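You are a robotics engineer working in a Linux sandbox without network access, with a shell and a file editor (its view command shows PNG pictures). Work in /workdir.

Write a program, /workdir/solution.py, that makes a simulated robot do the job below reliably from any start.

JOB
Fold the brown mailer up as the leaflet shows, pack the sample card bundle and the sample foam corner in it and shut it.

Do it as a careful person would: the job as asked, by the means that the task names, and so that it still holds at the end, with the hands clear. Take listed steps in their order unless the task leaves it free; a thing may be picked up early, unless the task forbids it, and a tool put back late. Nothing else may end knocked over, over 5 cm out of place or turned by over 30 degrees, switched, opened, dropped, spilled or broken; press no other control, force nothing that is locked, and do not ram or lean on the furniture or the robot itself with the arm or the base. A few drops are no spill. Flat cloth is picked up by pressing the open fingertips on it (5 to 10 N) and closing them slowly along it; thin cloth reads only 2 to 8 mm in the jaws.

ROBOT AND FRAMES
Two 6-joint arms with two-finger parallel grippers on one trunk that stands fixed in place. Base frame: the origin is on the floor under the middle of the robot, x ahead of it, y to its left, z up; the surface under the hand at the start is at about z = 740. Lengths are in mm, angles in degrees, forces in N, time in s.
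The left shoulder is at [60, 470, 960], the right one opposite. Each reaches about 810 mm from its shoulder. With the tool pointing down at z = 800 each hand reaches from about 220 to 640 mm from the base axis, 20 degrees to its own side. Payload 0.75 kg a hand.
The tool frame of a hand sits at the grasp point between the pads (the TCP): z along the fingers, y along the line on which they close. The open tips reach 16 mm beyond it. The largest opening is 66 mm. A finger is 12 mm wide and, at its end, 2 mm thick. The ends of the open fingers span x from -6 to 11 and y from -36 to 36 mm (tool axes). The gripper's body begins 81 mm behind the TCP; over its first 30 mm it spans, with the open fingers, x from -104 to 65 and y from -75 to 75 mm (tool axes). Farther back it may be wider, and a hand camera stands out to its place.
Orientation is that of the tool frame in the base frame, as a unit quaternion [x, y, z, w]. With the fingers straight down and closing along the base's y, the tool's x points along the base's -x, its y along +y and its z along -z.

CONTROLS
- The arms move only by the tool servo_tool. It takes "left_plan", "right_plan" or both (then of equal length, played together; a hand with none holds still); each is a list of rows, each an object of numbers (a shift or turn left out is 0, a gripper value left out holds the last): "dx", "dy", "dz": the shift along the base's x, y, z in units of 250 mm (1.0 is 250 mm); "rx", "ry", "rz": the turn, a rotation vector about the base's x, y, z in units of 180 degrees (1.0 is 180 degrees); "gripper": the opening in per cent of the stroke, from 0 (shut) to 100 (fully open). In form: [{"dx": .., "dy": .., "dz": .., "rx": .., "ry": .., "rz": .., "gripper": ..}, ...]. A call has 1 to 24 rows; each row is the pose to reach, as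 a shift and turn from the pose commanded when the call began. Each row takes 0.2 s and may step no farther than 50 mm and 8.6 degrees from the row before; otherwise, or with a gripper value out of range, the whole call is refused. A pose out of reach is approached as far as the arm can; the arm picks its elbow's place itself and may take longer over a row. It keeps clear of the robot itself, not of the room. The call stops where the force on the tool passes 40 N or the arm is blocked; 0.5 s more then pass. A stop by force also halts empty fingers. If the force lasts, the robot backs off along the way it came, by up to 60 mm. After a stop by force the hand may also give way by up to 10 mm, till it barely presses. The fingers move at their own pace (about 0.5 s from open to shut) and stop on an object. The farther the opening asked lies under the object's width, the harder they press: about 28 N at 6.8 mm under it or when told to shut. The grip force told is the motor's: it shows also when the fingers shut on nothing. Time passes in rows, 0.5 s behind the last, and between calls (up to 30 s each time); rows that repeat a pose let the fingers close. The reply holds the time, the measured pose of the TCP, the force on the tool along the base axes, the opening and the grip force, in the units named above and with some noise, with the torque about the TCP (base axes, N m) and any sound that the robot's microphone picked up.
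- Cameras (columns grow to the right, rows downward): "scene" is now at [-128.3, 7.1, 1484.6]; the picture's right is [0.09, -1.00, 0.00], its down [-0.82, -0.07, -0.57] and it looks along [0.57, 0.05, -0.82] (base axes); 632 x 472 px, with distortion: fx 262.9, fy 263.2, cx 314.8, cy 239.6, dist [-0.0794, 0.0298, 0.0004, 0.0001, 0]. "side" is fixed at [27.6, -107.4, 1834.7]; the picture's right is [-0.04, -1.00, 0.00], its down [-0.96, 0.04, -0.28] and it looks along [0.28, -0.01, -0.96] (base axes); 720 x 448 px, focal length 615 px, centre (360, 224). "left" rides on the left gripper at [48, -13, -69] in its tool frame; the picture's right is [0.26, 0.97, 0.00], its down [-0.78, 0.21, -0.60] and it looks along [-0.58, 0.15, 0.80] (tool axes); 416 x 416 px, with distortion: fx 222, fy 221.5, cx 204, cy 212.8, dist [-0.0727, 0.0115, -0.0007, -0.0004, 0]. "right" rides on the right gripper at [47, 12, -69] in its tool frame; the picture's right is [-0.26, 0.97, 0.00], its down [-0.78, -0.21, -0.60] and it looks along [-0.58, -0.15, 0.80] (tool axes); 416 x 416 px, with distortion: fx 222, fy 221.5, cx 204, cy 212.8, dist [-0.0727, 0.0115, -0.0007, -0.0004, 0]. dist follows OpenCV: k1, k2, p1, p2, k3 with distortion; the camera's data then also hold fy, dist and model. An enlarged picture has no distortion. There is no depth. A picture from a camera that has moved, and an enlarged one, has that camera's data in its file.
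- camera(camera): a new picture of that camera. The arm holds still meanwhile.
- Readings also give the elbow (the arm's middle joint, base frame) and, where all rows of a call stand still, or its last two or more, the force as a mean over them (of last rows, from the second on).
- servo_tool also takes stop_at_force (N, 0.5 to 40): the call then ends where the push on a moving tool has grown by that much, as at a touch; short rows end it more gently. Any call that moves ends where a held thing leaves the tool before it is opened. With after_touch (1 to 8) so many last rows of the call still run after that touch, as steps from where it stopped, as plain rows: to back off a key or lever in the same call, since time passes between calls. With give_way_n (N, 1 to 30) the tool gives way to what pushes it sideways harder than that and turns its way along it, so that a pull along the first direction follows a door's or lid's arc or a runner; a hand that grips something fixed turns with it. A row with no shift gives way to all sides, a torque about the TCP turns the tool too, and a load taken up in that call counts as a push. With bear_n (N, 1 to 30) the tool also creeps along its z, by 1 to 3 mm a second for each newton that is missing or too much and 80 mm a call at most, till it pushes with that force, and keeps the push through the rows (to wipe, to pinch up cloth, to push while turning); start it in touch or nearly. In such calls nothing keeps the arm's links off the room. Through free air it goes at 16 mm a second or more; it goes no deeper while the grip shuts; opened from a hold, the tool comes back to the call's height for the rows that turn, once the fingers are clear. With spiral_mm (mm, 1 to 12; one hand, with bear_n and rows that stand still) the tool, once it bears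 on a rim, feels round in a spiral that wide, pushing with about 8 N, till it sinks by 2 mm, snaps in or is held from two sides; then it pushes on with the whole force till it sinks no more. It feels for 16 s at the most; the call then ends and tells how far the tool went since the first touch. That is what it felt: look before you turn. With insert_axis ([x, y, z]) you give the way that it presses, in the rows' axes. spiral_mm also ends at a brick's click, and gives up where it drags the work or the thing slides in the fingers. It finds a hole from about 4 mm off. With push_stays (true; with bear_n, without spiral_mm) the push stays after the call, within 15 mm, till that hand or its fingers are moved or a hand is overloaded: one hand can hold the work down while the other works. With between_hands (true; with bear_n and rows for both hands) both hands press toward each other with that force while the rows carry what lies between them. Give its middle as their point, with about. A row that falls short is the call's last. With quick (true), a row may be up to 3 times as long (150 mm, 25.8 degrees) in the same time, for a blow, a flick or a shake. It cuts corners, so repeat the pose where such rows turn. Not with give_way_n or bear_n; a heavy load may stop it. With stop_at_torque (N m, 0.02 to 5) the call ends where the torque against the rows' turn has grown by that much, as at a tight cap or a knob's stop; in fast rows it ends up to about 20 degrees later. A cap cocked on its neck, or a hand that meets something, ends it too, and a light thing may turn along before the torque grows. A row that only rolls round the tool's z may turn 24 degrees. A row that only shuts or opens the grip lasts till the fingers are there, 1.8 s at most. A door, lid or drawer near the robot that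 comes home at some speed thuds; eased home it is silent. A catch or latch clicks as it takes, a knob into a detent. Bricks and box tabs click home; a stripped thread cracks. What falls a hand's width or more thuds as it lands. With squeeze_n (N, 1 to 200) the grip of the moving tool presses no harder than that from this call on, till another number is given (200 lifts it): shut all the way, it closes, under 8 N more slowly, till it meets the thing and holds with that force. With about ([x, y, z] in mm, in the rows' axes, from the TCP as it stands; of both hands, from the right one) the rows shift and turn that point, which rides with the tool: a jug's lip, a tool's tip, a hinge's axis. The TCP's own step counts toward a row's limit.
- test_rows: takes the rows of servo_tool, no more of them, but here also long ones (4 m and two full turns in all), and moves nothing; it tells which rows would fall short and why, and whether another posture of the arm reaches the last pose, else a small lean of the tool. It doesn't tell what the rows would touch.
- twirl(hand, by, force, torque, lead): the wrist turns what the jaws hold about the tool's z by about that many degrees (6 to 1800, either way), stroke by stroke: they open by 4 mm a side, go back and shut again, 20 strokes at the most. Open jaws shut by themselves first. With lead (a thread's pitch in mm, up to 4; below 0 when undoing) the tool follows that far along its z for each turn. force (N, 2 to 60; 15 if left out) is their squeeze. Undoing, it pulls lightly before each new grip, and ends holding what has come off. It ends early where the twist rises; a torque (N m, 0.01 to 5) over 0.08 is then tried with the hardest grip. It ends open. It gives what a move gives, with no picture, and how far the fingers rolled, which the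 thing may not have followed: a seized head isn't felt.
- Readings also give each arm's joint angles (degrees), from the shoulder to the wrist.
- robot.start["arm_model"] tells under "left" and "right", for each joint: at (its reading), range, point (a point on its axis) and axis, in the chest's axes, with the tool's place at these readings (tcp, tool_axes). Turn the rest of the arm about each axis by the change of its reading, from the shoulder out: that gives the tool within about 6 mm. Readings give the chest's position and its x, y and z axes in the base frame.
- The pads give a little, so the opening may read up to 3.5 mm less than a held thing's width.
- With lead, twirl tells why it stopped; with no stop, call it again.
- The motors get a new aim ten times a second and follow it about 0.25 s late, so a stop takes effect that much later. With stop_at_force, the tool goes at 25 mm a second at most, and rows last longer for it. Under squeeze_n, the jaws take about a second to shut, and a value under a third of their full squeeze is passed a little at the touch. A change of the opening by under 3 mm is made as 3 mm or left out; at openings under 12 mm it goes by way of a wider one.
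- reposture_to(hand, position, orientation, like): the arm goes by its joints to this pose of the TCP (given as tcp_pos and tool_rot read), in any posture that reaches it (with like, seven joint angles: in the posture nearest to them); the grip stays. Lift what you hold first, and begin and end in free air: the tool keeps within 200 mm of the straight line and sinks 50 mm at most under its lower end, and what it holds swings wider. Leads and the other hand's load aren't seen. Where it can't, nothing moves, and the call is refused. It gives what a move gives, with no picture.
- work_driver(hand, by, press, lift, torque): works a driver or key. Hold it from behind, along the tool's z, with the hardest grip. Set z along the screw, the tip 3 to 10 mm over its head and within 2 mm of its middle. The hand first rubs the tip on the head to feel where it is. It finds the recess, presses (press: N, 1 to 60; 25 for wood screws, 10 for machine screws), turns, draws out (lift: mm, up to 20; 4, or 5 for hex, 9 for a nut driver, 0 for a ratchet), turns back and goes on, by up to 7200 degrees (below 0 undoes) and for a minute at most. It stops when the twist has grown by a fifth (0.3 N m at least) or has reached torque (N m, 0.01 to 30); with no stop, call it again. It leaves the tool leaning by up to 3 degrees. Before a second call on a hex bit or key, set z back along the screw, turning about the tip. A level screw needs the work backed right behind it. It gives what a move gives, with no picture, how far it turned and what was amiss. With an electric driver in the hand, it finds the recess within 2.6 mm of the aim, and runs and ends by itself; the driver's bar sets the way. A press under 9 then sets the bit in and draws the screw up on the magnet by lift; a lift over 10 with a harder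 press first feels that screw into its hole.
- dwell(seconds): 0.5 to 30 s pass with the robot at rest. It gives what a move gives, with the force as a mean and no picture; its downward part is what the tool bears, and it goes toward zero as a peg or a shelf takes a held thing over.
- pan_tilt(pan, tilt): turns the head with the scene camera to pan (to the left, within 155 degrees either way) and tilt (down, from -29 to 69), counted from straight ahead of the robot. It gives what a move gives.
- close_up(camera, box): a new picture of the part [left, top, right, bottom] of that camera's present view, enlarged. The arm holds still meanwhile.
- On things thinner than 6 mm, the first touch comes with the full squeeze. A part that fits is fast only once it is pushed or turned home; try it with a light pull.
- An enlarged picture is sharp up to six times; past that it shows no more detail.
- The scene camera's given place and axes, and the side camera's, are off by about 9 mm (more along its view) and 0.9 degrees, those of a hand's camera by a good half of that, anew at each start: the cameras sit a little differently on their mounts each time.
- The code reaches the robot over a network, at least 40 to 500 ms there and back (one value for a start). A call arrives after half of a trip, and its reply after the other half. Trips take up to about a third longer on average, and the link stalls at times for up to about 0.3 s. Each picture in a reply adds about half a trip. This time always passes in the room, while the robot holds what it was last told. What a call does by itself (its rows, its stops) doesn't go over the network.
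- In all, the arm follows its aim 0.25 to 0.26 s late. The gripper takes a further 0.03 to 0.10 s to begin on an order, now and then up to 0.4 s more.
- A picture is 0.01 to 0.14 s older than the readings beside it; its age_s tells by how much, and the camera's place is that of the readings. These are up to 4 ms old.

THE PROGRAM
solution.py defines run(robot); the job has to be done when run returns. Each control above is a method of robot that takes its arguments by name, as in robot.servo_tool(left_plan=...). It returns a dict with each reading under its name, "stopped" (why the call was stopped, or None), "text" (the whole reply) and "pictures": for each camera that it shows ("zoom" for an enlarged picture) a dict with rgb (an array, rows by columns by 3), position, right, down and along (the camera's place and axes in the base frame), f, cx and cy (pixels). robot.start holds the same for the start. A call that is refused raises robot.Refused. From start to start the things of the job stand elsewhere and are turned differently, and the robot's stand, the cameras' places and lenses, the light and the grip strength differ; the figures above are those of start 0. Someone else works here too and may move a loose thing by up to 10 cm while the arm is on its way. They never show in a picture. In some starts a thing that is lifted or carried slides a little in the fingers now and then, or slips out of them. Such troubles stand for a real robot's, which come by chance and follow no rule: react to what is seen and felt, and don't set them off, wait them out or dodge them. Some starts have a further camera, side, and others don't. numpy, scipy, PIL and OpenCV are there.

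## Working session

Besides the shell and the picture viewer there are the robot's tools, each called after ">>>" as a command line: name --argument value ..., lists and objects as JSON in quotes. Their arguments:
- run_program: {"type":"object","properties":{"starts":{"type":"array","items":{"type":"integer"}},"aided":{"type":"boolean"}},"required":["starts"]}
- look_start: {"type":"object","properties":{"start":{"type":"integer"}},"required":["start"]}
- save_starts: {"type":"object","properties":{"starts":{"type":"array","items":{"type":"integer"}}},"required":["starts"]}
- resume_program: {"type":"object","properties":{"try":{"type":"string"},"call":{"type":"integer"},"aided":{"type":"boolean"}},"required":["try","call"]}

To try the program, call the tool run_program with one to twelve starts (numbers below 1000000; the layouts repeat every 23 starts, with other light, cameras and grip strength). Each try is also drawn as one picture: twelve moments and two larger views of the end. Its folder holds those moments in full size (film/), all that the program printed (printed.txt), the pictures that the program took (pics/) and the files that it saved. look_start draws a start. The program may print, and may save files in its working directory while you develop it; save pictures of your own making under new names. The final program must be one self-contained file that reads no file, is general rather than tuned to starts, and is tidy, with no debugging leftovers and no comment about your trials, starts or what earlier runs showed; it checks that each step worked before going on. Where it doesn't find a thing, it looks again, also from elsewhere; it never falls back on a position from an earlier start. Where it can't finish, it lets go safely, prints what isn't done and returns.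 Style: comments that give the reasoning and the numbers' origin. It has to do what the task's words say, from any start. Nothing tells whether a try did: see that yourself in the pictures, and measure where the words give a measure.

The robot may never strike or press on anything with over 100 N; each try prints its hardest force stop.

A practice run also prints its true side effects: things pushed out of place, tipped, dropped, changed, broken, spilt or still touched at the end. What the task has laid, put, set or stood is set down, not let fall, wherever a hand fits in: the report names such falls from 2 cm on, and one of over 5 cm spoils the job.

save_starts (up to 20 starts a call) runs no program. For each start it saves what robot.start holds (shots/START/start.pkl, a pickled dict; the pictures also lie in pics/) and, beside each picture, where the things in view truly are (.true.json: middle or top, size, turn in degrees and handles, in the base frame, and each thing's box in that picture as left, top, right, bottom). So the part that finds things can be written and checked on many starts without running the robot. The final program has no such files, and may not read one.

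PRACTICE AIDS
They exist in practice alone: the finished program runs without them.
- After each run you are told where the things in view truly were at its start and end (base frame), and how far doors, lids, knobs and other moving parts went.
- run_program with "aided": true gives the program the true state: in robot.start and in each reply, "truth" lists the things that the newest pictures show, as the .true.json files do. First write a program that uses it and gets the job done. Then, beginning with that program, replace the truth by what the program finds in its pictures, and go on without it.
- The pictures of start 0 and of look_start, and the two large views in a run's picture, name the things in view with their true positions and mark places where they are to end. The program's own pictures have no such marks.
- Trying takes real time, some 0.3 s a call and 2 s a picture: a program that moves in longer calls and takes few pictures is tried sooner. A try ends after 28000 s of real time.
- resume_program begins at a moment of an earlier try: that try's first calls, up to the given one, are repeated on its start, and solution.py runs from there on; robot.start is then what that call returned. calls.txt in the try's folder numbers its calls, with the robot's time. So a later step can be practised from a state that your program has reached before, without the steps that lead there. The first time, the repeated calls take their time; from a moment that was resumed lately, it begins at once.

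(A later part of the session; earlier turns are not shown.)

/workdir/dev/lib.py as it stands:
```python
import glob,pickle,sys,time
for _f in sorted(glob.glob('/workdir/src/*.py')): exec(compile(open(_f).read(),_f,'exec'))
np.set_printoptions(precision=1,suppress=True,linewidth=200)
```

```bash
cd /workdir; sed -n 105,179p src/f_cell.py; cat src/g_hands.py
```

```text
                fixes, mount, corners, width = surveys[hand]
                mount = mount.moved(errors[12:])
                # The finger ends, seen to 0.8 pixels, tie the camera to the tool.
                out.append((mount.project([finger_corner(side, width) for side in (-1, 1)]) - corners).ravel() / 0.8)
                for q, seen, weight in fixes:
                    p, R = self.arm[hand].pose(q, errors)
                    shift = p + R @ mount.position - (pivot + x[36:39] + Q @ (seen.position - pivot))
                    out.append(weight @ np.r_[shift, turn_between(Q @ seen.axes, R @ mount.axes)])
            return np.concatenate(out)

        x = least_squares(misses, np.zeros(40), x_scale=sizes, loss='soft_l1', f_scale=2).x
        for hand, errors in zip(HANDS, (x[:18], x[18:36])):
            errors[8] -= x[38]                       # from here on the table top is at z = 0
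            self.arm[hand].errors, self.arm[hand].mount = errors, surveys[hand][1].moved(errors[12:])
        self.mailer = Mailer(blank.x + x[36], blank.y + x[37], blank.yaw + np.degrees(x[39]))
        self.scene_error = fit_scene_camera(view, self.mailer)[0]
        return True

    def prepare(self):
        """Finds the blank and calibrates on it; where that fails it looks again, then with the head turned."""
        for hand in HANDS:
            self.reposture(hand, REST[hand], DOWN)
        pan, tilt = self.robot.start['head pan, tilt']
        for turn in (0, 0, 12, -12):
            if turn:
                self.robot.pan_tilt(pan=pan + turn, tilt=tilt)
            self.overview = self.picture('scene')
            self.gains = white_balance(self.overview)
            if self.calibrate():
                self.room = Room(self.scene(), self.mailer)
                return
        raise Failed('the flat mailer was not found')

    def look(self, expected=None, measure=()):
        """Finds the mailer again, its creases being about as expected, measures those named and returns the view."""
        guess, before = self.mailer.but(expected), self.mailer.folds
        for _ in range(3):
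            margin = guess.world([[-130, -100, 0], [130, -100, 0]])
            view = self.close_up(np.vstack(self.mailer.outlines() + guess.outlines() + [margin]))
            found = search_mailer(view, guess, range(-44, 45, 4), 130)
            if found.near(guess, 20, 10):
                break
            # It has been moved, perhaps partly out of the close-up.
            guess = self.mailer = search_mailer(self.scene(), guess, range(-60, 61, 4), 170)
        tensor = contrast(view, view.scale(found))
        # Off the table the lid's creases give under its weight, so they are fitted along with the place.
        loose = {name: 5 for name in ('back', 'lid', 'flap') if guess.folds['back'] > 5}
        mailer = fit_mailer(view, found, loose, 6)
        for name in measure:
            # What hangs on the panel is either as expected or, if the step failed, as it was.
            bases, unchanged = [mailer], mailer.but({other: before[other] for other in carried(name)})
            if any(unchanged.folds[other] != mailer.folds[other] for other in carried(name)[1:]):
                bases.append(unchanged)
            angles = range(-50 if 'ear' in name else -4, 131, 4)      # only an ear can hang outward
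            mailer = max((base.but({name: float(angle)}) for base in bases for angle in angles),
                         key=lambda m: edge_support(view, tensor, m, name))
        self.mailer = fit_mailer(view, mailer, loose | dict.fromkeys(measure, 3), 4)
        return view

    def look_among(self, outcomes, measure):
        """Fits each outcome that a step may have had and keeps the best fit; returns whether it is the first one."""
        before, fits = self.mailer, []
        for expected in outcomes:
            self.mailer = before
            view = self.look(expected, measure)
            fits.append((self.room.misfit(view, self.mailer), view, self.mailer))
        self.say('misfits', *[fit[0] for fit in fits])
        least, view, self.mailer = min(fits, key=lambda fit: fit[0])
        # The first outcome may have lost only by a poor fit of the lid, so it is also tried on the best fit.
        # A side wall in the wrong pose makes 30 cm^2 or more.
        hoped = self.mailer.but(outcomes[0])
        if least < fits[0][0] and self.room.misfit(view, hoped) < 8:
            self.mailer = hoped
            return True
        return least == fits[0][0]
# ---------------------------------------------------------------- simple moves
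def finger(R, toward, opening):
    """The end of the finger that lies toward a direction, in the tool frame."""
    return TIP + [0, np.sign(R[:, 1] @ toward) * opening / 2, 0]


class Hands(Cell):
    """Moves that the steps of the job are made of; places are in the mailer's frame."""

    def way(self, point, R, opening=None, tip=TIP, push=(0, 0, 0)):
        """The Way that puts a point of the tool, by default the middle between the finger ends, at a place."""
        R = self.mailer.axes @ R
        return Way(self.mailer.world(point) - R @ tip, R, opening, self.mailer.axes @ push)

    def where(self, hand, tip=TIP):
        p, R = self.arm[hand].pose()
        return self.mailer.local(p + R @ tip)

    def comfort(self, hand, ways, mailers=None):
        """The worst margin along some poses, up to 30; below zero they are awkward, and at -inf out of reach.

        It is in mm to the room and the mailer, and in degrees to a straight wrist, a straight or doubled-up elbow and
        the limits of the two rolling joints.
        """
        arm, worst = self.arm[hand], 30
        edges = [edge_points(m, self.overview.position)[0][::3] for m in mailers or [self.mailer]]
        q = arm.posture(ways[0].p, ways[0].R)
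        for way, near in zip(ways, itertools.cycle(edges)):
            q = None if q is None else arm.solve(way.p, way.R, q)
            if q is None:
                return -np.inf
            angles = np.degrees(q)
            worst = min(worst, self.room.clearance(way) - 8, off_hand(way, near) - 14,
                        abs(angles[4]) - 8, angles[2] - 35, 152 - angles[2], 170 - np.abs(angles[[3, 5]]).max())
        return worst

    def go(self, hand, *ways, **options):
        return self.move({hand: ways}, **options)

    def touch(self, hand, *ways, step=6, turn=4, **options):
        """A move in contact, at 30 mm a second: the robot's stops take a quarter of a second to act."""
        return self.move({hand: ways}, step=step, turn=turn, free=False, **options)

    def swing(self, **goals):
        """Takes hands through free air by their joints, never lower than the lower end of the way."""
        ways = {}
        for hand, goal in goals.items():
            arm = self.arm[hand]
            arm.trim = np.zeros(3)
            q = arm.posture(goal.p, goal.R)
            if q is None:
                raise Blocked(f'the {hand} arm does not reach {np.round(goal.p + TABLE)}')
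            count = 1 + int(np.abs(q - arm.wanted).max() / np.radians(4.5))
            poses = [arm.pose(between_q) for between_q in np.linspace(arm.wanted, q, count + 1)]
            floor = min(poses[0][0][2], goal.p[2])
            ways[hand] = [Way([*p[:2], max(p[2], floor)], R, goal.opening) for p, R in poses[1:]]
        self.move(ways, step=48, turn=8.4)
        for hand, goal in goals.items():
            del self.arm[hand].trail[:-1]
            if not self.arm[hand].synced:
                self.reposture(hand, goal.p, goal.R)

    def shift(self, hand, by, opening=None, **options):
        """Ends any push and moves straight from where the hand is."""
        arm = self.arm[hand]
        p, R = arm.pose()
        arm.wanted, arm.trim = arm.q, np.zeros(3)
        return self.go(hand, Way(p + self.mailer.axes @ by, R, opening), **options)

    def rest(self, *hands):
        """An upturned wrist has to pass through its singular place, which only the robot's own joint move can do."""
        upright = {hand: Way(REST[hand], DOWN) for hand in hands if self.arm[hand].q[4] > 0}
        if upright:
            self.swing(**upright)
        for hand in hands:
            if np.linalg.norm(self.arm[hand].pose()[0] - REST[hand]) > 8:
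                self.reposture(hand, REST[hand], DOWN)

    def settle(self, hand, way, within=0.8):
        """Goes to a pose in free air and trims the aim until the fingertips stand over it."""
        arm = self.arm[hand]
        for attempt in range(4):
            self.go(hand, way, free=attempt == 0)
            p, R = arm.pose()
            miss = (way.p + way.R @ TIP - p - R @ TIP) * [1, 1, 0]
            if np.abs(miss).max() < within:
                break
            arm.trim = arm.trim + miss

    def follow(self, hand, *ways, step=9, give=20):
        """A slow move against a light load: what the soft arm lags behind is added to its aim, up to give mm."""
        arm = self.arm[hand]
        for way in ways:
            for _ in range(3):
                self.touch(hand, way, step=step, turn=6)
                p, R = arm.pose()
                miss = way.p + way.R @ TIP - p - R @ TIP
                arm.trim = arm.trim + 0.7 * miss
                arm.trim *= give / max(give, np.linalg.norm(arm.trim))
                if np.linalg.norm(miss) < 3.5:
                    break

    def press(self, hand, way):
        """Comes down on a surface, lets the lagging arm catch up, and bears on it."""
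        return self.touch(hand, *[Way(way.p, way.R, way.opening)] * 2, way, step=4)

    def hold(self, hand, point, R, force=20):
        """Pins the mailer to the table with the shut fingertips; 20 N hold it against the creases' few newtons."""
        point = np.array([*point, 2 * BOARD][:3])
        self.swing(**{hand: self.way(point - 50 * R[:, 2] + 75 * UP, R, 0)})
        self.go(hand, self.way(point + 12 * UP, R))
        self.press(hand, self.way(point, R, push=-force * UP))
        self.confirm()

    def confirm(self):
        """Someone may have moved the mailer while the hand was on its way; once it is pinned, it stays."""
        before = self.mailer
        view = self.close_up(before.world([[x, y, 0] for x in (-260, 260) for y in (-130, 300)]))
        found = search_mailer(view, before, range(-24, 25, 4), 120)
        self.say('confirm', found.off(before)) if found.off(before) > 9 else 0
        if found.off(before) > 18:                   # two of the search's steps of 4 degrees
            self.mailer = found
            raise Moved('the mailer keeps being moved')

    def let_go(self, hand):
        """Lifts a hand that bears on the mailer, and draws it back along its fingers."""
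        self.shift(hand, 12 * UP, step=6, free=False)
        back = -self.mailer.axes.T @ self.arm[hand].pose()[1][:, 2]
        self.shift(hand, 50 * back + 65 * UP)
```

```bash
cd /workdir; python3 - <<'EOF'
import cv2, numpy as np
ims=[]
for n in (439,464,467,494,496,501,511,536,549,574):
    im=cv2.imread('runs/143_start824/pics/%03d_zoom.png'%n); im=cv2.resize(im,(474,354)); cv2.putText(im,str(n),(5,20),0,0.7,(0,255,255),2); ims.append(im)
ims+= [np.zeros_like(ims[0])]*2
cv2.imwrite('v/s824.png',np.vstack([np.hstack(ims[i:i+4]) for i in (0,4,8)]))
EOF
sed -n 395,445p runs/143_start824/calls.txt | tr '\n' ';'; cat dev/n.sh; cat dev/devjob.py | head -120
```

```text
395 760.4 s servo_tool;396 762.6 s servo_tool;397 768.2 s servo_tool;398 771.0 s servo_tool;399 772.3 s servo_tool;400 777.8 s servo_tool;401 780.6 s servo_tool;402 782.7 s servo_tool;403 785.1 s servo_tool;404 787.3 s servo_tool;405 788.5 s servo_tool;406 794.3 s servo_tool;407 795.1 s servo_tool;408 800.7 s servo_tool;409 806.1 s servo_tool;410 807.4 s servo_tool;411 813.0 s servo_tool;412 815.8 s servo_tool;413 815.9 s close_up;414 817.0 s close_up;415 818.2 s close_up;416 819.2 s close_up;417 820.2 s close_up;418 822.1 s close_up;419 828.9 s servo_tool;420 831.6 s servo_tool;421 833.2 s servo_tool;422 834.7 s servo_tool;423 836.7 s servo_tool;424 842.4 s servo_tool;425 845.0 s servo_tool;426 846.4 s servo_tool;427 849.9 s servo_tool;428 852.5 s servo_tool;429 855.0 s servo_tool;430 856.6 s servo_tool;431 857.9 s servo_tool;432 859.5 s dwell;433 861.1 s dwell;434 862.8 s dwell;435 864.4 s dwell;436 866.0 s dwell;437 867.6 s dwell;438 868.7 s servo_tool;439 870.0 s servo_tool;440 875.6 s servo_tool;441 877.9 s servo_tool;442 878.0 s close_up;443 879.1 s close_up;444 880.1 s close_up;445 881.0 s close_up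;#!/bin/bash
# notes of the last run, or of run $1 (e.g. 109_start3); $2 = width
d=$(ls -d /workdir/runs/${1:-}* | tail -1); [ -d /workdir/runs/$1 -a -n "$1" ] && d=/workdir/runs/$1
sed 's/ (the readings are from after the stop)//; s/; the commanded pose is now the measured one//' $d/notes.txt | cut -c1-${2:-175}
from lib import *
import os
SHORT={'front wall':'front','back wall':'back','lid':'lid','tuck flap':'flap'}
for _h in HANDS: SHORT.update({_h+' outer wall':_h+' outer',_h+' wall top':_h+' top',_h+' inner wall':_h+' inner',_h+' front ear':_h+' front ear',_h+' back ear':_h+' back ear',_h+' lid wing':_h+' wing'})
def tfolds(truth): return {SHORT[t['name'][13:]]:t['now'] for t in truth or [] if 'now' in t}
def tpose(truth):
    for t in truth or []:
        if t['name']=='brown mailer': return t['centre'][:2]+[t['yaw'],t['tilt']]
    return []
def ab(n): return ''.join(w[0] for w in n.split()) if ' ' in n else n
def fs(f,lim=1.5): return ' '.join('%s=%.0f'%(ab(k),v) for k,v in sorted(f.items()) if abs(v)>lim)
class Rec:
    def __init__(s,robot): s.robot=robot; s.start=robot.start; s.log=[]; s.n=0; s.truth=None; s.job=None; s.tag=''; s.Refused=robot.Refused
    def __getattr__(s,name):
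        f=getattr(s.robot,name)
        def call(**kw):
            r=f(**kw); s.n+=1
            if r.get('stopped'): print('STOP',s.n,r['stopped'])
            if 'sound' in r.get('text','').lower() or 'click' in r.get('text','').lower(): print('HEARD',s.n,r.get('heard','?'+r['text'][-80:]))
            for c,p in (r.get('pictures') or {}).items():
                if name not in('camera','close_up'): continue
                s.truth=r.get('truth'); p=dict(p); p['truth']=s.truth; p['tag']=s.tag; p['n']=s.n; p['state']={k:v for k,v in s.job.reply.items() if k not in('pictures','text','truth','arm_model')}
                j=s.job; p['scene_error']=j.scene_error; p['gains']=j.gains; p['mailer']=j.mailer and (j.mailer.x,j.mailer.y,j.mailer.yaw,dict(j.mailer.folds)); p['errors']={h:j.arm[h].errors for h in HANDS}; p['guess']=s.__dict__.get('guess'); p['mounts']={h:(j.arm[h].mount.position,j.arm[h].mount.axes,j.arm[h].pose()) for h in HANDS if getattr(j.arm[h],'mount',None)}
                s.log.append((kw.get('camera')+('_zoom' if c=='zoom' else ''),p))
            return r
        return call
def begin(robot,cls,ck=None):
    rec=Rec(robot)
    if ck:
        d=pickle.load(open(ck,'rb')); j=object.__new__(cls); j.gains=(1,1,1); j.fallen=[]; j.clicks=0; j.stopped=''; j.patience=np.inf; j.order=list(HANDS); j.__dict__.update(d['job']); j.robot=rec; rec.n=d['n']; j.reply=d['reply']; [(a.__dict__.setdefault('synced',True),a.__dict__.setdefault('trail',[])) for a in j.arm.values()]
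    else: j=cls(rec)
    rec.job=j; return j
def check(j,name):
    if getattr(j,'dry',0): return
    d={k:v for k,v in j.__dict__.items() if k not in('robot','reply') and not callable(v)}
    o=d['overview'].at(d['overview'].position,d['overview'].axes); d['overview']=o
    for v in [o]+[a.mount for a in j.arm.values() if getattr(a,'mount',None)]:
        for k in ('rgb','bright','brown','robot'): v.__dict__.pop(k,None)
        v.data={k:x for k,x in v.data.items() if k!='rgb'}
    pickle.dump(dict(job=d,n=j.robot.n,reply={k:v for k,v in j.reply.items() if k!='pictures'}),open('ck_%s.pkl'%name,'wb')); isinstance(name,str) and print('CK',name,j.robot.n)
def end(j): pickle.dump(j.robot.log,open('log.pkl','wb'))
def peek(j,tag,P=None,rad=150):
    j.robot.tag=tag
    if P is None: v=j.mailer_view(j.mailer)
    else: v=j.close_up(j.mailer.world(np.array(P)+rad*np.array([[1,0,0],[-1,0,0],[0,1,0],[0,-1,0]])))
    j.robot.tag=''; f=tfolds(j.robot.truth); print(tag,'|',fs(f),tpose(j.robot.truth)); return v,f
def tip(j,h,t=TIP): p,R=j.arm[h].pose(); return j.mailer.local(p+R@t)
def rep(j,h,tag='',t=TIP):
    a=j.arm[h]; p,R=a.pose(a.wanted); print(tag,h[0],'want',j.mailer.local(p+R@t),'at',tip(j,h,t),'F',a.force@j.mailer.axes)
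def at(j,P,R,g=None,t=TIP,F=(0,0,0)):
    R=j.mailer.axes@R; return Way(j.mailer.world(P)-R@t,R,g,j.mailer.axes@F)
class Dry:
    start=None; Refused=Exception
    def dwell(s,**k): return s.job.reply
def dry(j):
    def play(commands,**o):
        for h,p in commands.items():
            a=j.arm[h]; a.command=p[-1][0]; a.q=a.command+a.lag(a.command,0)
            for q,g in p:
                if g is not None: a.opening=g; a.width=max(g,6)
            P,R=a.pose(); z=min((P+R@(TIP+[0,s*a.opening/2,0]))[2] for s in(-1,1)); a.force=np.array([0,0,3*max(0,2-z)])
        return True
    for a in j.arm.values(): a.lag_terms=a.lag_terms*0; a.learn=lambda k:0; a.lead=lambda q,p:0*q
    def reposture(h,p,R,bend=1):
        a=j.arm[h]; q=a.posture(p,R,bend)
        if q is None: raise Failed('reposture %s'%p)
        j.play({h:[(x,None) for x in np.linspace(a.q,q,20)]}); a.wanted=q; a.push=np.zeros(3); a.trim=np.zeros(3); a.synced=True
    j.reposture=reposture
    j.play=play; j.close_up=lambda *a,**k:None; j.picture=lambda *a,**k:None; j.mailer_view=lambda *a,**k:None
    j.fit_mailer=lambda v,g,*a,**k:(g,300,1.0); j.robot.robot.job=j; j.dry=True
_begin=begin
def begin(robot,cls,ck=None):
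    if isinstance(robot,Dry) and not ck:
        robot.start=pickle.load(open('/workdir/shots/12/start.pkl','rb')); j=_begin(robot,cls); j.mailer=Mailer(*eval(os.environ.get('M','387,130,-88')))
        for h,a in j.arm.items(): a.q=a.wanted=a.command=a.solve(REST[h],DOWN,a.q); a.synced=True
        j.prepare=lambda:None
    else: j=_begin(robot,cls,ck)
    if isinstance(robot,Dry): dry(j)
    return j

def trace(j):
    move=j.move; j.robot.moves=[]
    def wrapped(ways,**o):
        q0={h:j.arm[h].q for h in ways}; ok=move(ways,**o)
        for h in ways:
            a=j.arm[h]; p,R,pts,ax=a.chain(a.q)
            j.robot.moves.append(dict(h=h,q=a.q,q0=q0[h],qc=a.command,want=a.wanted,s=a.heading,g=a.load(a.q),F=a.force,T=np.array(j.reply.get(h+'_wrist_torque',[0,0,0])),free=o.get('free',True),J=np.r_[np.cross(ax,p-pts).T,ax.T],R=R,tag=j.robot.tag,n=j.robot.n))
        return ok
    j.move=wrapped
def end(j):
    pickle.dump(j.robot.log,open('log.pkl','wb')); pickle.dump(j.robot.__dict__.get('moves',[]),open('moves.pkl','wb'))
def tf(j,n=None,P=(0,-60,30),r=110):
    j.close_up(j.mailer.world(np.array(P)+r*np.array([[1,0,0],[-1,0,0],[0,1,0],[0,-1,0]]))); f=tfolds(j.robot.truth)
    return f.get(n,np.nan) if n else fs(f)
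def hover(j,h,w,tol=0.8):
    a=j.arm[h]; off=np.zeros(3)
    for k in range(4):
        j.move({h:[Way(w.p+off,w.R,w.opening)]},free=k==0); e=w.p-a.pose()[0]
        if np.abs(e[:2]).max()<tol: break
        off=off+e*[1,1,0]
    return j.mailer.axes.T@off
def relook(j,tag='look'):
    v,f=peek(j,tag); j.mailer=j.fit_mailer(v,j.mailer.but(f))[0]
def wait(j,s): j.take(j.robot.dwell(seconds=s))
def note(j,tag):
    j.robot.tag=tag; j.close_up(j.mailer.world(np.array([[230,0,0],[-230,0,0],[0,200,100],[0,-120,0]]))); j.robot.tag=''
    if getattr(j,'dry',0): return
    s=' '.join('%s%s w%.0f F%s'%(h[0],np.round(j.where(h)).astype(int).tolist(),j.arm[h].width,np.round(j.arm[h].force@j.mailer.axes).astype(int).tolist()) for h in HANDS if j.where(h)[2]<170).replace(', ',',')
    f=tfolds(j.robot.truth); f={k:v for k,v in f.items() if abs(v-j.mailer.folds[k])>4}
    print(' ',tag,s,'|',fs(f,-1),str(tpose(j.robot.truth)).replace('.0','').replace(' ',''),things(j) if tag in('over','pushed') else '')
Hands.note=note
def relook(j,tag='look',dryf=None):
    if getattr(j,'dry',0): j.mailer=j.mailer.but(dryf); return
    j.robot.tag=tag; v=j.mailer_view(j.mailer); j.robot.tag=''; f=tfolds(j.robot.truth); m,c,s=j.fit_mailer(v,j.mailer.but(f),slack=14); j.mailer=m
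    print(tag,'|',fs(f),tpose(j.robot.truth),'fit %.0f %.0f %.1f n%d %.2f'%(m.x,m.y,m.yaw,c,s))
def fold(j,**f):
    j.mailer=j.mailer.but({k.replace('_',' '):v for k,v in f.items()})

def need(j,name,lo,hi=999):
    if getattr(j,'dry',0): return
```

View /workdir/v/s824.png

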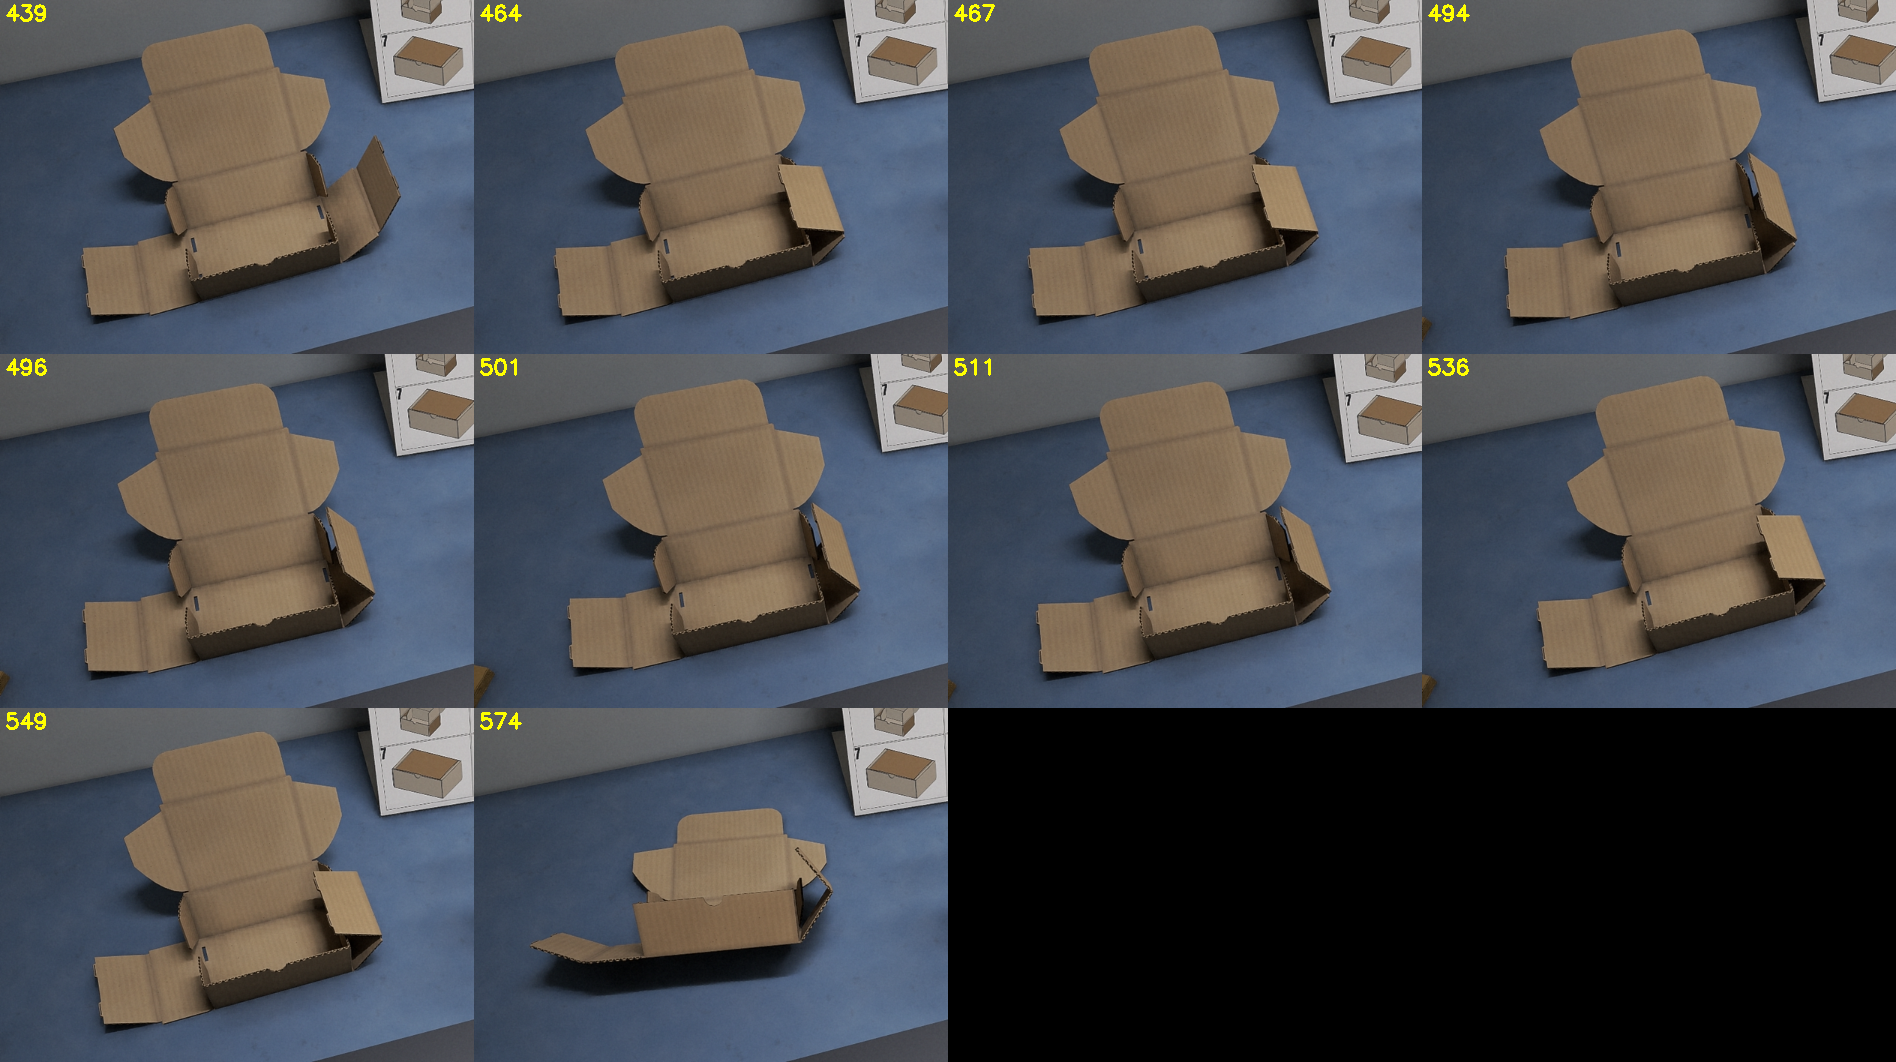

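```bash
cd /workdir; sed -n 120,200p dev/devjob.py; printf "import sys; sys.path.insert(0,'/workdir/dev')\nfrom r1 import *\ndef run(robot): go(robot,None,'cal','left',cheat=False)\n" > solution.py
```

```text
    if getattr(j,'dry',0): return
    v=tfolds(j.robot.truth).get(name)
    if v is not None and not lo<=v<=hi: raise Failed('%s=%.0f'%(name,v))

def resync(j):
    if getattr(j,'dry',0):
        for a in j.arm.values(): a.synced=True
        return
    L=pickle.load(open('/workdir/runs/051_start12/ck_ri.pkl','rb'))['job']['arm']
    for h in HANDS: j.arm[h].lag_terms=L[h].lag_terms; j.arm[h].lag_doubt=L[h].lag_doubt; j.reposture(h,REST[h],DOWN)
def foot(j,h,tag):
    j.robot.tag=tag; j.close_up(j.mailer.world(np.array([[150,0,0],[-150,0,0],[0,100,100],[0,-80,0]]))); j.robot.tag=''
    if getattr(j,'dry',0): return
    f=tfolds(j.robot.truth); o,t,i=[f.get(h+' '+n,np.nan) for n in('outer','top','inner')]; a=np.radians(np.cumsum([o,t,i])); L=np.array([63.1,6.8,65.3])
    s=' '.join('%s%s w%.1f F%s'%(k[0],np.round(j.where(k)).astype(int).tolist(),j.arm[k].width,np.round(j.arm[k].force@j.mailer.axes).astype(int).tolist()) for k in HANDS).replace(', ',',')
    print(' ',tag,s,'g%.0f'%j.reply[h+'_grip_force'],'| %.1f %.1f %.1f foot u%.1f z%.1f'%(o,t,i,93.2+L@np.cos(a),1.5+L@np.sin(a)),'b%.0f f%.0f'%(f.get('back',np.nan),f.get('front',np.nan)),str(tpose(j.robot.truth)).replace('.0','').replace(' ',''))
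Hands.foot=foot

def say(j,*a): print('   ',*[np.round(x,2) if isinstance(x,(float,np.floating)) else x for x in a])
Arms.say=say
def things(j):
    out=''
    for t in j.robot.truth or []:
        if t['name'].startswith('sample'): out+=' %s%s yaw%.0f t%.0f'%(t['name'][7],np.round(j.mailer.local(np.array(t['centre'])-TABLE)).astype(int).tolist(),wrap(t['yaw']-j.mailer.yaw),t.get('tilt',0))
    return out
_look=Cell.look
def devlook(j,expected=None,measure=()):
    if getattr(j,'dry',0): j.mailer=j.mailer.but(expected); return
    j.robot.tag='look:'+','.join(measure); g=j.mailer.but(expected); j.robot.guess=(g.x,g.y,g.yaw,dict(g.folds)); v=_look(j,expected,measure); j.robot.tag=''
    f=tfolds(j.robot.truth); m=j.mailer; tp=tpose(j.robot.truth)
    s=' '.join('%s=%.0f/%.0f'%(ab(k),m.folds[k],f.get(k,np.nan)) for k in measure)
    bad=' '.join('%s=%.0f/%.0f'%(ab(k),m.folds[k],f[k]) for k in f if k not in measure and abs(f[k]-m.folds[k])>9)
    print('#%d look %.0f %.0f %.0f'%(j.robot.n,m.x,m.y,m.yaw),'(%+.0f %+.0f %+.0f t%.0f)'%(m.x-tp[0],m.y-tp[1],wrap(m.yaw-tp[2]),tp[3]) if tp else '',s,bad and '~ '+bad)
    if getattr(j,'cheat',0): j.mailer=m.but({k:f[k] for k in measure if k in f})
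    check(j,j.robot.n)
    return v
Cell.look=devlook

_survey=Job.survey_lid
def devsurvey(j,e):
    v=_survey(j,e); f=tfolds(j.robot.truth); print('    true',fs({n:f[n] for n in carried('lid') if n in f},-1)); check(j,j.robot.n); return v
Job.survey_lid=devsurvey

_take=Arms.take
def devtake(j,r): j.reply=r; return _take(j,r)
Arms.take=devtake
_init=Arms.__init__
def devinit(j,robot): _init(j,robot); j.reply=robot.start
Arms.__init__=devinit
Cell.mailer_view=lambda j,m:j.close_up(np.vstack(m.outlines()))
Hands.wait=lambda j,s:j.take(j.robot.dwell(seconds=s))
```

>>> run_program --starts '[824]' --aided true

```text
start 824: the program ran to its end; ended at 1031 s after 573 calls; force stops 1, the hardest at 40 N; side effects: none; picture: runs/144_start824/film.png
truly, at the start (base frame, mm): brown mailer middle [312.0, -130.0, 741.0], turned -77.0 degrees; sample card bundle middle [450.0, 192.0, 748.0], turned -41.0 degrees; brown mailer inside top [316.0, -129.0, 743.0], turned -77.0 degrees; sample foam corner middle [393.0, -464.0, 748.0], turned -72.0 degrees; brown mailer left outer wall middle [284.0, -8.0, 741.0], turned to -0.0 degrees (shut 90.0, open 0.0); brown mailer left wall top middle [276.0, 26.0, 741.0], turned to 0.0 degrees (shut 90.0, open 0.0); brown mailer left inner wall middle [269.0, 59.0, 741.0], turned to 0.0 degrees (shut 90.0, open 0.0); brown mailer left back ear middle [371.0, 1.0, 741.0], turned to 0.0 degrees (shut 90.0, open 0.0); brown mailer left front ear middle [202.0, -37.0, 741.0], turned to -0.0 degrees (shut 90.0, open 0.0); brown mailer back wall middle [398.0, -111.0, 741.0], turned to -0.0 degrees (shut 90.0, open 0.0); brown mailer front wall middle [226.0, -150.0, 741.0], turned to 0.0 degrees (shut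 90.0, open 0.0); brown mailer left lid wing middle [459.0, 11.0, 741.0], turned to 0.0 degrees (shut 90.0, open 0.0); brown mailer lid middle [482.0, -92.0, 741.0], turned to -0.0 degrees (shut 90.0, open 0.0); brown mailer right outer wall middle [339.0, -252.0, 741.0], turned to -0.0 degrees (shut 90.0, open 0.0); brown mailer right back ear middle [422.0, -223.0, 741.0], turned to 0.0 degrees (shut 90.0, open 0.0); brown mailer right front ear middle [253.0, -262.0, 741.0], turned to -0.0 degrees (shut 90.0, open 0.0)
truly, at the end (base frame, mm): brown mailer middle [397.0, 14.0, 742.0], turned -85.0 degrees; sample card bundle middle [367.0, 406.0, 748.0], turned -30.0 degrees; brown mailer inside top [401.0, 15.0, 743.0], turned -85.0 degrees; sample foam corner middle [393.0, -464.0, 748.0], turned -72.0 degrees; brown mailer left lid wing middle [450.0, 124.0, 860.0], turned to -2.4 degrees (shut 90.0, open 0.0); brown mailer left wall top middle [390.0, 104.0, 804.0], turned to 95.0 degrees (shut 90.0, open 0.0); brown mailer left front ear middle [358.0, 102.0, 772.0], turned to 89.5 degrees (shut 90.0, open 0.0); brown mailer left outer wall middle [390.0, 108.0, 773.0], turned to 89.6 degrees (shut 90.0, open 0.0); brown mailer right lid wing middle [467.0, -86.0, 860.0], turned to -1.4 degrees (shut 90.0, open 0.0); brown mailer left inner wall middle [390.0, 101.0, 773.0], turned to 85.4 degrees (shut 90.0, open 0.0); brown mailer right wall top middle [404.0, -76.0, 804.0], turned to 93.1 degrees (shut 90.0, open 0.0); brown mailer left back ear middle [422.0, 107.0, 772.0], turned to 89.5 degrees (shut 90.0, open 0.0); brown mailer right front ear middle [373.0, -78.0, 772.0], turned to 89.5 degrees (shut 90.0, open 0.0); brown mailer right outer wall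 middle [405.0, -79.0, 773.0], turned to 89.6 degrees (shut 90.0, open 0.0); mailer leaflet middle [669.0, -423.0, 873.0], turned -94.0 degrees; brown mailer right inner wall middle [404.0, -72.0, 773.0], turned to 86.3 degrees (shut 90.0, open 0.0)
truly, parts that move: brown mailer left outer wall turns from 90 (shut) to 0 (open) degrees: -0 at the start, -0 to 90.5 on the way, 89.6 at the end; brown mailer left wall top turns from 90 (shut) to 0 (open) degrees: 0 at the start, -0.9 to 95 on the way, 95 at the end; brown mailer left inner wall turns from 90 (shut) to 0 (open) degrees: 0 at the start, -0.6 to 131.9 on the way, 85.4 at the end; brown mailer left back ear turns from 90 (shut) to 0 (open) degrees: 0 at the start, -2.5 to 156.9 on the way, 89.5 at the end; brown mailer left front ear turns from 90 (shut) to 0 (open) degrees: -0 at the start, -75.6 to 172 on the way, 89.5 at the end; brown mailer back wall turns from 90 (shut) to 0 (open) degrees: -0 at the start, -0.1 to 125.9 on the way, 89.2 at the end; brown mailer front wall turns from 90 (shut) to 0 (open) degrees: 0 at the start, 0 to 161 on the way, 89.3 at the end; brown mailer left lid wing turns from 90 (shut) to 0 (open) degrees: 0 at the start, -14.4 to 47.4 on the way, -2.4 at the end
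```

```bash
cd /workdir; cp /tmp/solution_143.py solution.py; dev/n.sh 144_start824 200 | sed -n '/CK ears/,$p' | head -120
```

```text
CK ears 395
    drag (-125, -15, 5) (125, 35, 5)
#405 look 387 8 -89 (-2 -4 -0 t0)  
  under l[-26,1,5] w0 F[2,2,28] r[159,0,17] w40 F[2,-2,1] | ri=29 [389,12,-89,0] 
  raised l[-26,1,5] w0 F[1,1,29] r[134,4,40] w47 F[2,1,-2] | ri=25 ro=26 [389,12,-89,0] 
  raised l[-26,1,5] w0 F[1,2,28] r[114,3,55] w60 F[2,0,-2] | ri=25 ro=41 [388,12,-89,0] 
  raised l[-26,1,5] w0 F[1,1,28] r[76,4,74] w66 F[3,-3,0] | rbe=86 ri=25 ro=85 [388,12,-89,0] 
  left it l[-26,1,5] w0 F[0,2,28] r[163,0,82] w66 F[-2,2,-1] | ri=25 ro=40 [388,12,-89,0] 
#428 look 386 9 -89 (-1 -5 -0 t0) ro=42/39 
#429 look 386 9 -89 (-1 -5 -0 t0) back=47/nan 
  gripped l[-89,48,38] w2 F[0,0,4] | flap=0 lbe=90 [387,12,-88,0] 
  clamped l[-91,20,17] w2 F[1,0,25] | back=92 flap=0 lbe=89 lw=10 lid=-13 rbe=88 [385,12,-87,0] 
  roll 74 l[-91,19,16] w2 F[1,1,24] r[82,15,67] w40 F[3,-1,2] | back=92 lbe=88 lw=10 rbe=90 ri=72 ro=90 rt=14 [385,12,-87,0] 
  roll 61 l[-91,20,16] w2 F[1,1,24] r[78,15,54] w38 F[2,-1,5] | back=92 lbe=88 lw=12 rbe=90 ri=102 ro=90 rt=15 [385,12,-87,0] 
STOP 445 stopped in row 4 (right hand): the held thing left the tool
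  roll 89 l[-92,21,17] w2 F[0,1,22] r[87,12,47] w15 F[-3,5,7] | back=92 lbe=88 lw=12 rbe=90 rfe=90 ri=131 ro=90 rt=28 [384,13,-88,0] 
STOP 448 stopped in row 2 (left hand): the force on the tool passed its limit at 40 N
  over l[97,-38,83] w0 F[-2,0,1] r[91,10,43] w8 F[0,1,9] | back=89 flap=0 rbe=90 ri=120 ro=90 rt=59 [383,13,-88,0]  c[-397, -14, 8] yaw59 t0 f[473, 2, 8] yaw17 t0
HEARD 457 click, click
  eased l[97,-38,72] w0.0 F[2,1,27] r[91,8,38] w9.5 F[-3,3,3] g3 | 90.2 82.9 97.5 foot u86.9 z0.1 b87 f88 [384,12,-89,0]
  opened l[97,-38,72] w0.0 F[0,0,28] r[89,10,46] w20.5 F[-1,-1,-1] g0 | 90.3 82.9 97.5 foot u86.9 z0.1 b87 f88 [384,12,-89,0]
#470 look 383 8 -89 (-1 -5 -0 t0) rw=1/-2 
#473 look 381 10 -90 (-3 -3 -1 t0) rw=88/-2 ~ rt=0/82 ro=42/90 ri=17/98
#476 look 383 9 -89 (-1 -4 -0 t0) rw=3/-2 ~ rt=39/82 ro=50/90 ri=71/98
#482 look 366 49 -98 (-18 +36 -9 t0) rw=84/-2 ~ rt=2/82 ro=50/90 ri=64/98
    misfits 0.02 189.0 41.11 187.33
#490 look 382 5 -89 (-1 -5 -0 t0)  
CK right 490
    drag (-125, -15, 5) (75, -24, 65)
#500 look 401 7 -87 (-1 -5 -1 t0)  
  wing gripped l[-106,57,120] w2 F[-4,-3,2] r[46,1,4] w0 F[-3,1,31] | lid=-4 [402,12,-86,0] 
  wing turned l[-106,70,119] w2 F[-2,-5,2] r[46,1,4] w0 F[-4,1,31] | lw=-14 [402,12,-86,0] 
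  under l[-159,1,18] w40 F[-1,-1,1] r[46,1,4] w0 F[-3,0,32] | li=28 [402,12,-86,0] 
  raised l[-133,3,41] w47 F[-2,1,-3] r[47,1,4] w0 F[-3,0,32] | li=25 lo=27 [402,12,-86,0] 
  raised l[-113,3,55] w60 F[-2,0,-2] r[47,1,4] w0 F[-2,0,32] | li=25 lo=42 [402,12,-86,0] 
  raised l[-87,4,73] w66 F[-1,0,-3] r[47,1,4] w0 F[-2,2,32] | lbe=88 li=25 lo=73 [402,12,-86,0] 
  left it l[-163,1,80] w66 F[2,2,-2] r[47,1,4] w0 F[-3,1,31] | li=25 lo=33 [402,12,-86,0] 
  roll 74 l[-80,15,67] w41 F[-3,-1,3] r[47,1,4] w0 F[-1,0,32] | lbe=90 li=60 lo=90 lt=26 [402,12,-86,0] 
  roll 61 l[-78,13,52] w38 F[-1,-1,3] r[47,1,4] w0 F[-1,0,31] | lbe=90 li=94 lo=90 lt=28 [402,12,-86,0] 
  roll 89 l[-88,14,46] w12 F[5,7,4] r[47,1,4] w0 F[-2,-1,33] | lbe=90 li=132 lo=90 lt=34 [402,12,-86,0] 
  over l[-91,9,43] w8 F[1,2,7] r[-98,-38,82] w0 F[2,-1,2] | lbe=90 lfe=90 li=120 lo=90 lt=59 [399,12,-86,0]  c[-400, -11, 8] yaw57 t0 f[470, -35, 8] yaw15 t0
HEARD 549 click, click
  eased l[-91,8,39] w9.5 F[3,2,4] r[-98,-39,71] w0.0 F[-5,3,25] g3 | 90.4 82.7 97.7 foot u86.9 z0.1 b88 f88 [399,12,-85,0]
  opened l[-89,11,48] w20.5 F[0,1,-1] r[-97,-39,71] w0.0 F[-4,2,27] g0 | 90.4 82.7 97.6 foot u86.8 z0.1 b88 f89 [399,12,-85,0]
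#562 look 398 8 -86 (-1 -4 -1 t0) lw=-4/-2 
#563 look 398 7 -86 (-1 -5 -1 t0) lw=-2/-2 ~ lt=0/82 lo=32/90 li=19/98
#564 look 398 7 -86 (-1 -5 -1 t0) lw=-2/-2 ~ lt=39/82 lo=50/90 li=71/98
#565 look 398 7 -86 (-1 -5 -1 t0) lw=-2/-2 ~ lt=2/82 lo=50/90 li=64/98
    misfits 5.52 104.67 39.01 41.16
#573 look 396 10 -86 (-1 -4 -1 t0)  
CK left 573
```

```bash
cd /workdir; cat > /tmp/c1.py <<'EOF'
import sys
for run,a,b in (('143_start824',385,545),('144_start824',428,470)):
    L=[l.split() for l in open('runs/%s/calls.txt'%run) if l[0].isdigit()]
    out=[]
    for p,l in zip(L,L[1:]):
        if a<=int(l[0])<=b: out.append('%s:%s%.1f'%(l[0],{'servo_tool':'','close_up':'z','camera':'c','dwell':'d','reposture_to':'R'}[l[3]],float(l[1])-float(p[1])))
    print(run,' '.join(out))
EOF
python3 /tmp/c1.py; sed -n 150,296p src/d_arm.py
```

```text
143_start824 385:1.4 386:1.9 387:1.2 388:5.6 389:2.4 390:z0.1 391:z1.0 392:6.7 393:2.6 394:1.7 395:1.6 396:2.2 397:5.6 398:2.8 399:1.3 400:5.5 401:2.8 402:2.1 403:2.4 404:2.2 405:1.2 406:5.8 407:0.8 408:5.6 409:5.4 410:1.3 411:5.6 412:2.8 413:z0.1 414:z1.1 415:z1.2 416:z1.0 417:z1.0 418:z1.9 419:6.8 420:2.7 421:1.6 422:1.5 423:2.0 424:5.7 425:2.6 426:1.4 427:3.5 428:2.6 429:2.5 430:1.6 431:1.3 432:d1.6 433:d1.6 434:d1.7 435:d1.6 436:d1.6 437:d1.6 438:1.1 439:1.3 440:5.6 441:2.3 442:z0.1 443:z1.1 444:z1.0 445:z0.9 446:c0.3 447:z0.4 448:z0.9 449:z1.6 450:5.0 451:1.3 452:2.2 453:2.3 454:1.2 455:1.5 456:1.4 457:1.3 458:3.9 459:z0.1 460:5.8 461:2.7 462:1.6 463:1.6 464:2.1 465:5.6 466:2.7 467:1.2 468:5.5 469:2.8 470:2.0 471:2.5 472:1.9 473:1.2 474:d1.6 475:d1.6 476:5.8 477:5.6 478:5.5 479:1.2 480:5.6 481:2.7 482:z0.1 483:c0.3 484:z0.4 485:z1.1 486:c0.3 487:z0.4 488:z0.9 489:c0.4 490:z0.4 491:z1.0 492:c0.3 493:z0.4 494:z1.0 495:z1.8 496:7.1 497:2.4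 498:1.6 499:1.5 500:2.0 501:5.6 502:2.9 503:1.4 504:3.5 505:2.6 506:2.4 507:1.6 508:1.3 509:d1.6 510:d1.7 511:d1.6 512:d1.6 513:d1.6 514:d1.7 515:1.2 516:1.2 517:5.8 518:2.0 519:z0.1 520:c0.4 521:z0.3 522:z1.1 523:c0.3 524:z0.3 525:c0.4 526:z0.3 527:z1.0 528:c0.3 529:z0.4 530:c0.3 531:z0.4 532:z1.0 533:c0.3 534:z0.4 535:c0.3 536:z0.3 537:z1.0 538:c0.3 539:z0.4 540:5.8 541:4.0 542:4.1 543:R0.8 544:z0.2 545:c0.3
144_start824 428:z0.1 429:z1.1 430:6.7 431:2.7 432:1.6 433:1.4 434:z0.1 435:2.2 436:z0.1 437:5.6 438:2.7 439:1.3 440:5.5 441:2.8 442:z0.1 443:2.1 444:z0.1 445:2.3 446:1.6 447:z0.1 448:1.0 449:1.6 450:1.2 451:R2.8 452:2.0 453:z0.1 454:2.0 455:1.4 456:1.3 457:1.2 458:1.2 459:z0.1 460:1.6 461:z0.1 462:2.1 463:1.6 464:1.4 465:1.2 466:5.5 467:2.1 468:R0.8 469:R2.9 470:z0.1
        for arm in self.arm.values():
            arm.read(reply)
        return reply

    def reposture(self, hand, p, R, bend=1):
        """Goes to a pose by the robot's own joint move; after this the command is known in absolute terms."""
        arm = self.arm[hand]
        q = arm.posture(p, R, bend)
        if q is None:
            raise Blocked(f'the {hand} arm does not reach {np.round(p + TABLE)}')
        command = q - arm.lag(q, 0)
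        p, R = arm.chain(command)[:2]
        try:
            self.take(self.robot.reposture_to(hand=hand, position=(p + TABLE).tolist(),
                                              orientation=Rotation.from_matrix(R).as_quat().tolist(),
                                              like=np.insert(np.degrees(command), 2, 0).tolist()))
        except self.robot.Refused as reason:
            raise Blocked(f'the {hand} arm finds no way to {np.round(p + TABLE)}') from reason
        arm.command, arm.wanted, arm.synced = command, q, True
        arm.push, arm.trim, arm.trail = np.zeros(3), np.zeros(3), []

    def rows(self, commands):
        """Rows for the first commands, as many as one call takes, and how many commands are done after each.

        A call has up to 24 rows of at most 50 mm and 8.6 degrees, in units of 250 mm and half a turn.
        """
        plans, done = {hand: [] for hand in commands}, []
        begin = last = {hand: self.arm[hand].chain(self.arm[hand].command)[:2] for hand in commands}
        for i in range(max(map(len, commands.values()))):
            now = {hand: path[min(i, len(path) - 1)] for hand, path in commands.items()}
            poses = {hand: self.arm[hand].chain(q)[:2] for hand, (q, _) in now.items()}
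            steps = {hand: between(last[hand], poses[hand], 49, 8.5) for hand in commands}
            count = max(map(len, steps.values()))
            if len(done) + count > 24:
                break
            for hand, (p0, R0) in begin.items():
                for p, R in steps[hand] + steps[hand][-1:] * (count - len(steps[hand])):
                    values = np.r_[(p - p0) / 250, turn_between(R0, R) / np.pi]
                    plans[hand].append(dict(zip(('dx', 'dy', 'dz', 'rx', 'ry', 'rz'), values.tolist())))
                    if now[hand][1] is not None:
                        plans[hand][-1]['gripper'] = float(100 * now[hand][1] / OPEN)
            done += [i] * (count - 1) + [i + 1]
            last = poses
        return {hand + '_plan': plan for hand, plan in plans.items()}, done

    def reset(self, moving):
        """An overload resets the commands of both arms; returns what makes a still hand take up its push again."""
        still = {hand: [(arm.command, None)] * 2 for hand, arm in self.arm.items() if hand not in moving}
        for arm in self.arm.values():
            arm.command, arm.synced = arm.q - arm.lag(arm.q, 0), False
        return still

    def play(self, commands, carrying=False, **options):
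        """Sends lists of (joint command, opening); returns False if the robot was stopped on the way."""
        moving = list(commands)
        if any(arm.push_lost() for arm in self.arm.values()):
            self.say('PUSH LOST')
            commands = commands | self.reset(moving)
        while True:
            plans, done = self.rows(commands)
            reply = self.take(self.robot.servo_tool(**plans, **options))
            stopped, short = reply['stopped'], re.search(r'(left|right) hand out of reach.*', reply['text'])
            row = re.search(r'row (\d+)', stopped or (short[0] if short else ''))
            count = max(1, done[min(int(row[1]), len(done)) - 1] if row else done[-1])
            for hand, path in commands.items():
                arm = self.arm[hand]
                for command, opening in path[:count]:
                    arm.command, arm.opening = command, arm.opening if opening is None else opening
                    arm.trail.append((arm.command, arm.opening))
            if short and not stopped:
                # The robot ends a call at a row that it cannot reach, and its command is then a little off ours.
                self.say('SHORT', short[0][50:])
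                for hand in moving:
                    arm = self.arm[hand]
                    arm.wanted, arm.synced = arm.q, arm.synced and hand != short[1]
                self.stopped = short[0]
                return False
            if not stopped and count >= max(map(len, commands.values())):
                return True
            commands = {hand: path[count:] or path[-1:] for hand, path in commands.items()}
            if not stopped:
                continue
            still = self.reset(moving)
            commands |= still
            # A panel that slides along the fingers is also reported as a lost load; that is no reason to stop.
            if carrying or 'left the tool' not in stopped:
                for hand in moving:
                    self.arm[hand].wanted, self.arm[hand].push = self.arm[hand].q, np.zeros(3)
                if still:
                    self.play(still)
                self.stopped = stopped
                return False

    def move(self, ways, step=40, turn=7, free=True, steady=False, **options):
        """Moves hands through lists of Ways, in rows of step mm and turn degrees; False if it was stopped.

        free says that nothing is touched, and steady that the arm is to stand still while the fingers move.
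        """
        commands, ends = {}, {}
        for hand, way in ways.items():
            arm, commands[hand] = self.arm[hand], []
            q, heading, push, travel = arm.wanted, arm.heading, arm.push, np.zeros(6)
            last, goal = arm.pose(q), q + arm.lead(q, push)
            for point in way:
                p, next_push = point.p + arm.trim, point.push
                # A push grows by 4 N a row at most, so that the lagging arm lands softly.
                poses = between(last, (p, point.R), step, turn, np.ceil(np.abs(next_push - push).max() / 4))
                for pose, force in zip(poses, np.linspace(push, next_push, len(poses) + 1)[1:]):
                    q = arm.solve(*pose, q)
                    if q is None:
                        raise Blocked(f'the {hand} arm does not reach {np.round(pose[0] + TABLE)}')
                    change = q + arm.lead(q, force) - goal
                    goal = goal + change
                    # The lead against friction changes sides gradually, so that a joint at rest is not shaken.
                    heading = heading if steady else np.clip(heading + change / np.radians(0.08), -1, 1)
                    travel = np.where(travel * change >= 0, travel, 0) + change
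                    commands[hand].append((goal - arm.lag(q, heading), point.opening))
                last, push = (p, point.R), next_push
            ends[hand] = q, heading, push, travel
        self.order.sort(key=lambda hand: hand not in ways)
        if not self.play(commands, **options):
            self.patience -= 1
            if self.patience < 0:
                raise Blocked(f'the {self.order[0]} hand is blocked')
            return False
        for hand, (q, heading, push, travel) in ends.items():
            arm = self.arm[hand]
            arm.wanted, arm.heading, arm.push = q, heading, push
            if free and arm.synced and not push.any():
                # Only a joint that has run clear of its sticking range tells anything about its lag.
                arm.learn(np.abs(travel) > np.radians(0.7))
        return True

    def retreat(self):
        """Takes the hands back into free air the way they came, first the one that moved last.

        Jaws that have been open do not shut again on the way, or they might carry the mailer off.
        """
        for hand in self.order:
            arm = self.arm[hand]
            if len(arm.trail) > 1:
                places = np.array([arm.pose(q + arm.lag(q, 0))[0] for q, _ in arm.trail])
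                here = np.linalg.norm(places - arm.pose()[0], axis=1).argmin()
                commands, openings = zip(*arm.trail[here::-1])
                openings = np.maximum(openings, np.minimum(np.maximum.accumulate(openings), 20))
                self.play({hand: list(zip(commands, openings))}, squeeze_n=200)
                arm.wanted, arm.push, arm.trail = arm.q, np.zeros(3), []
```

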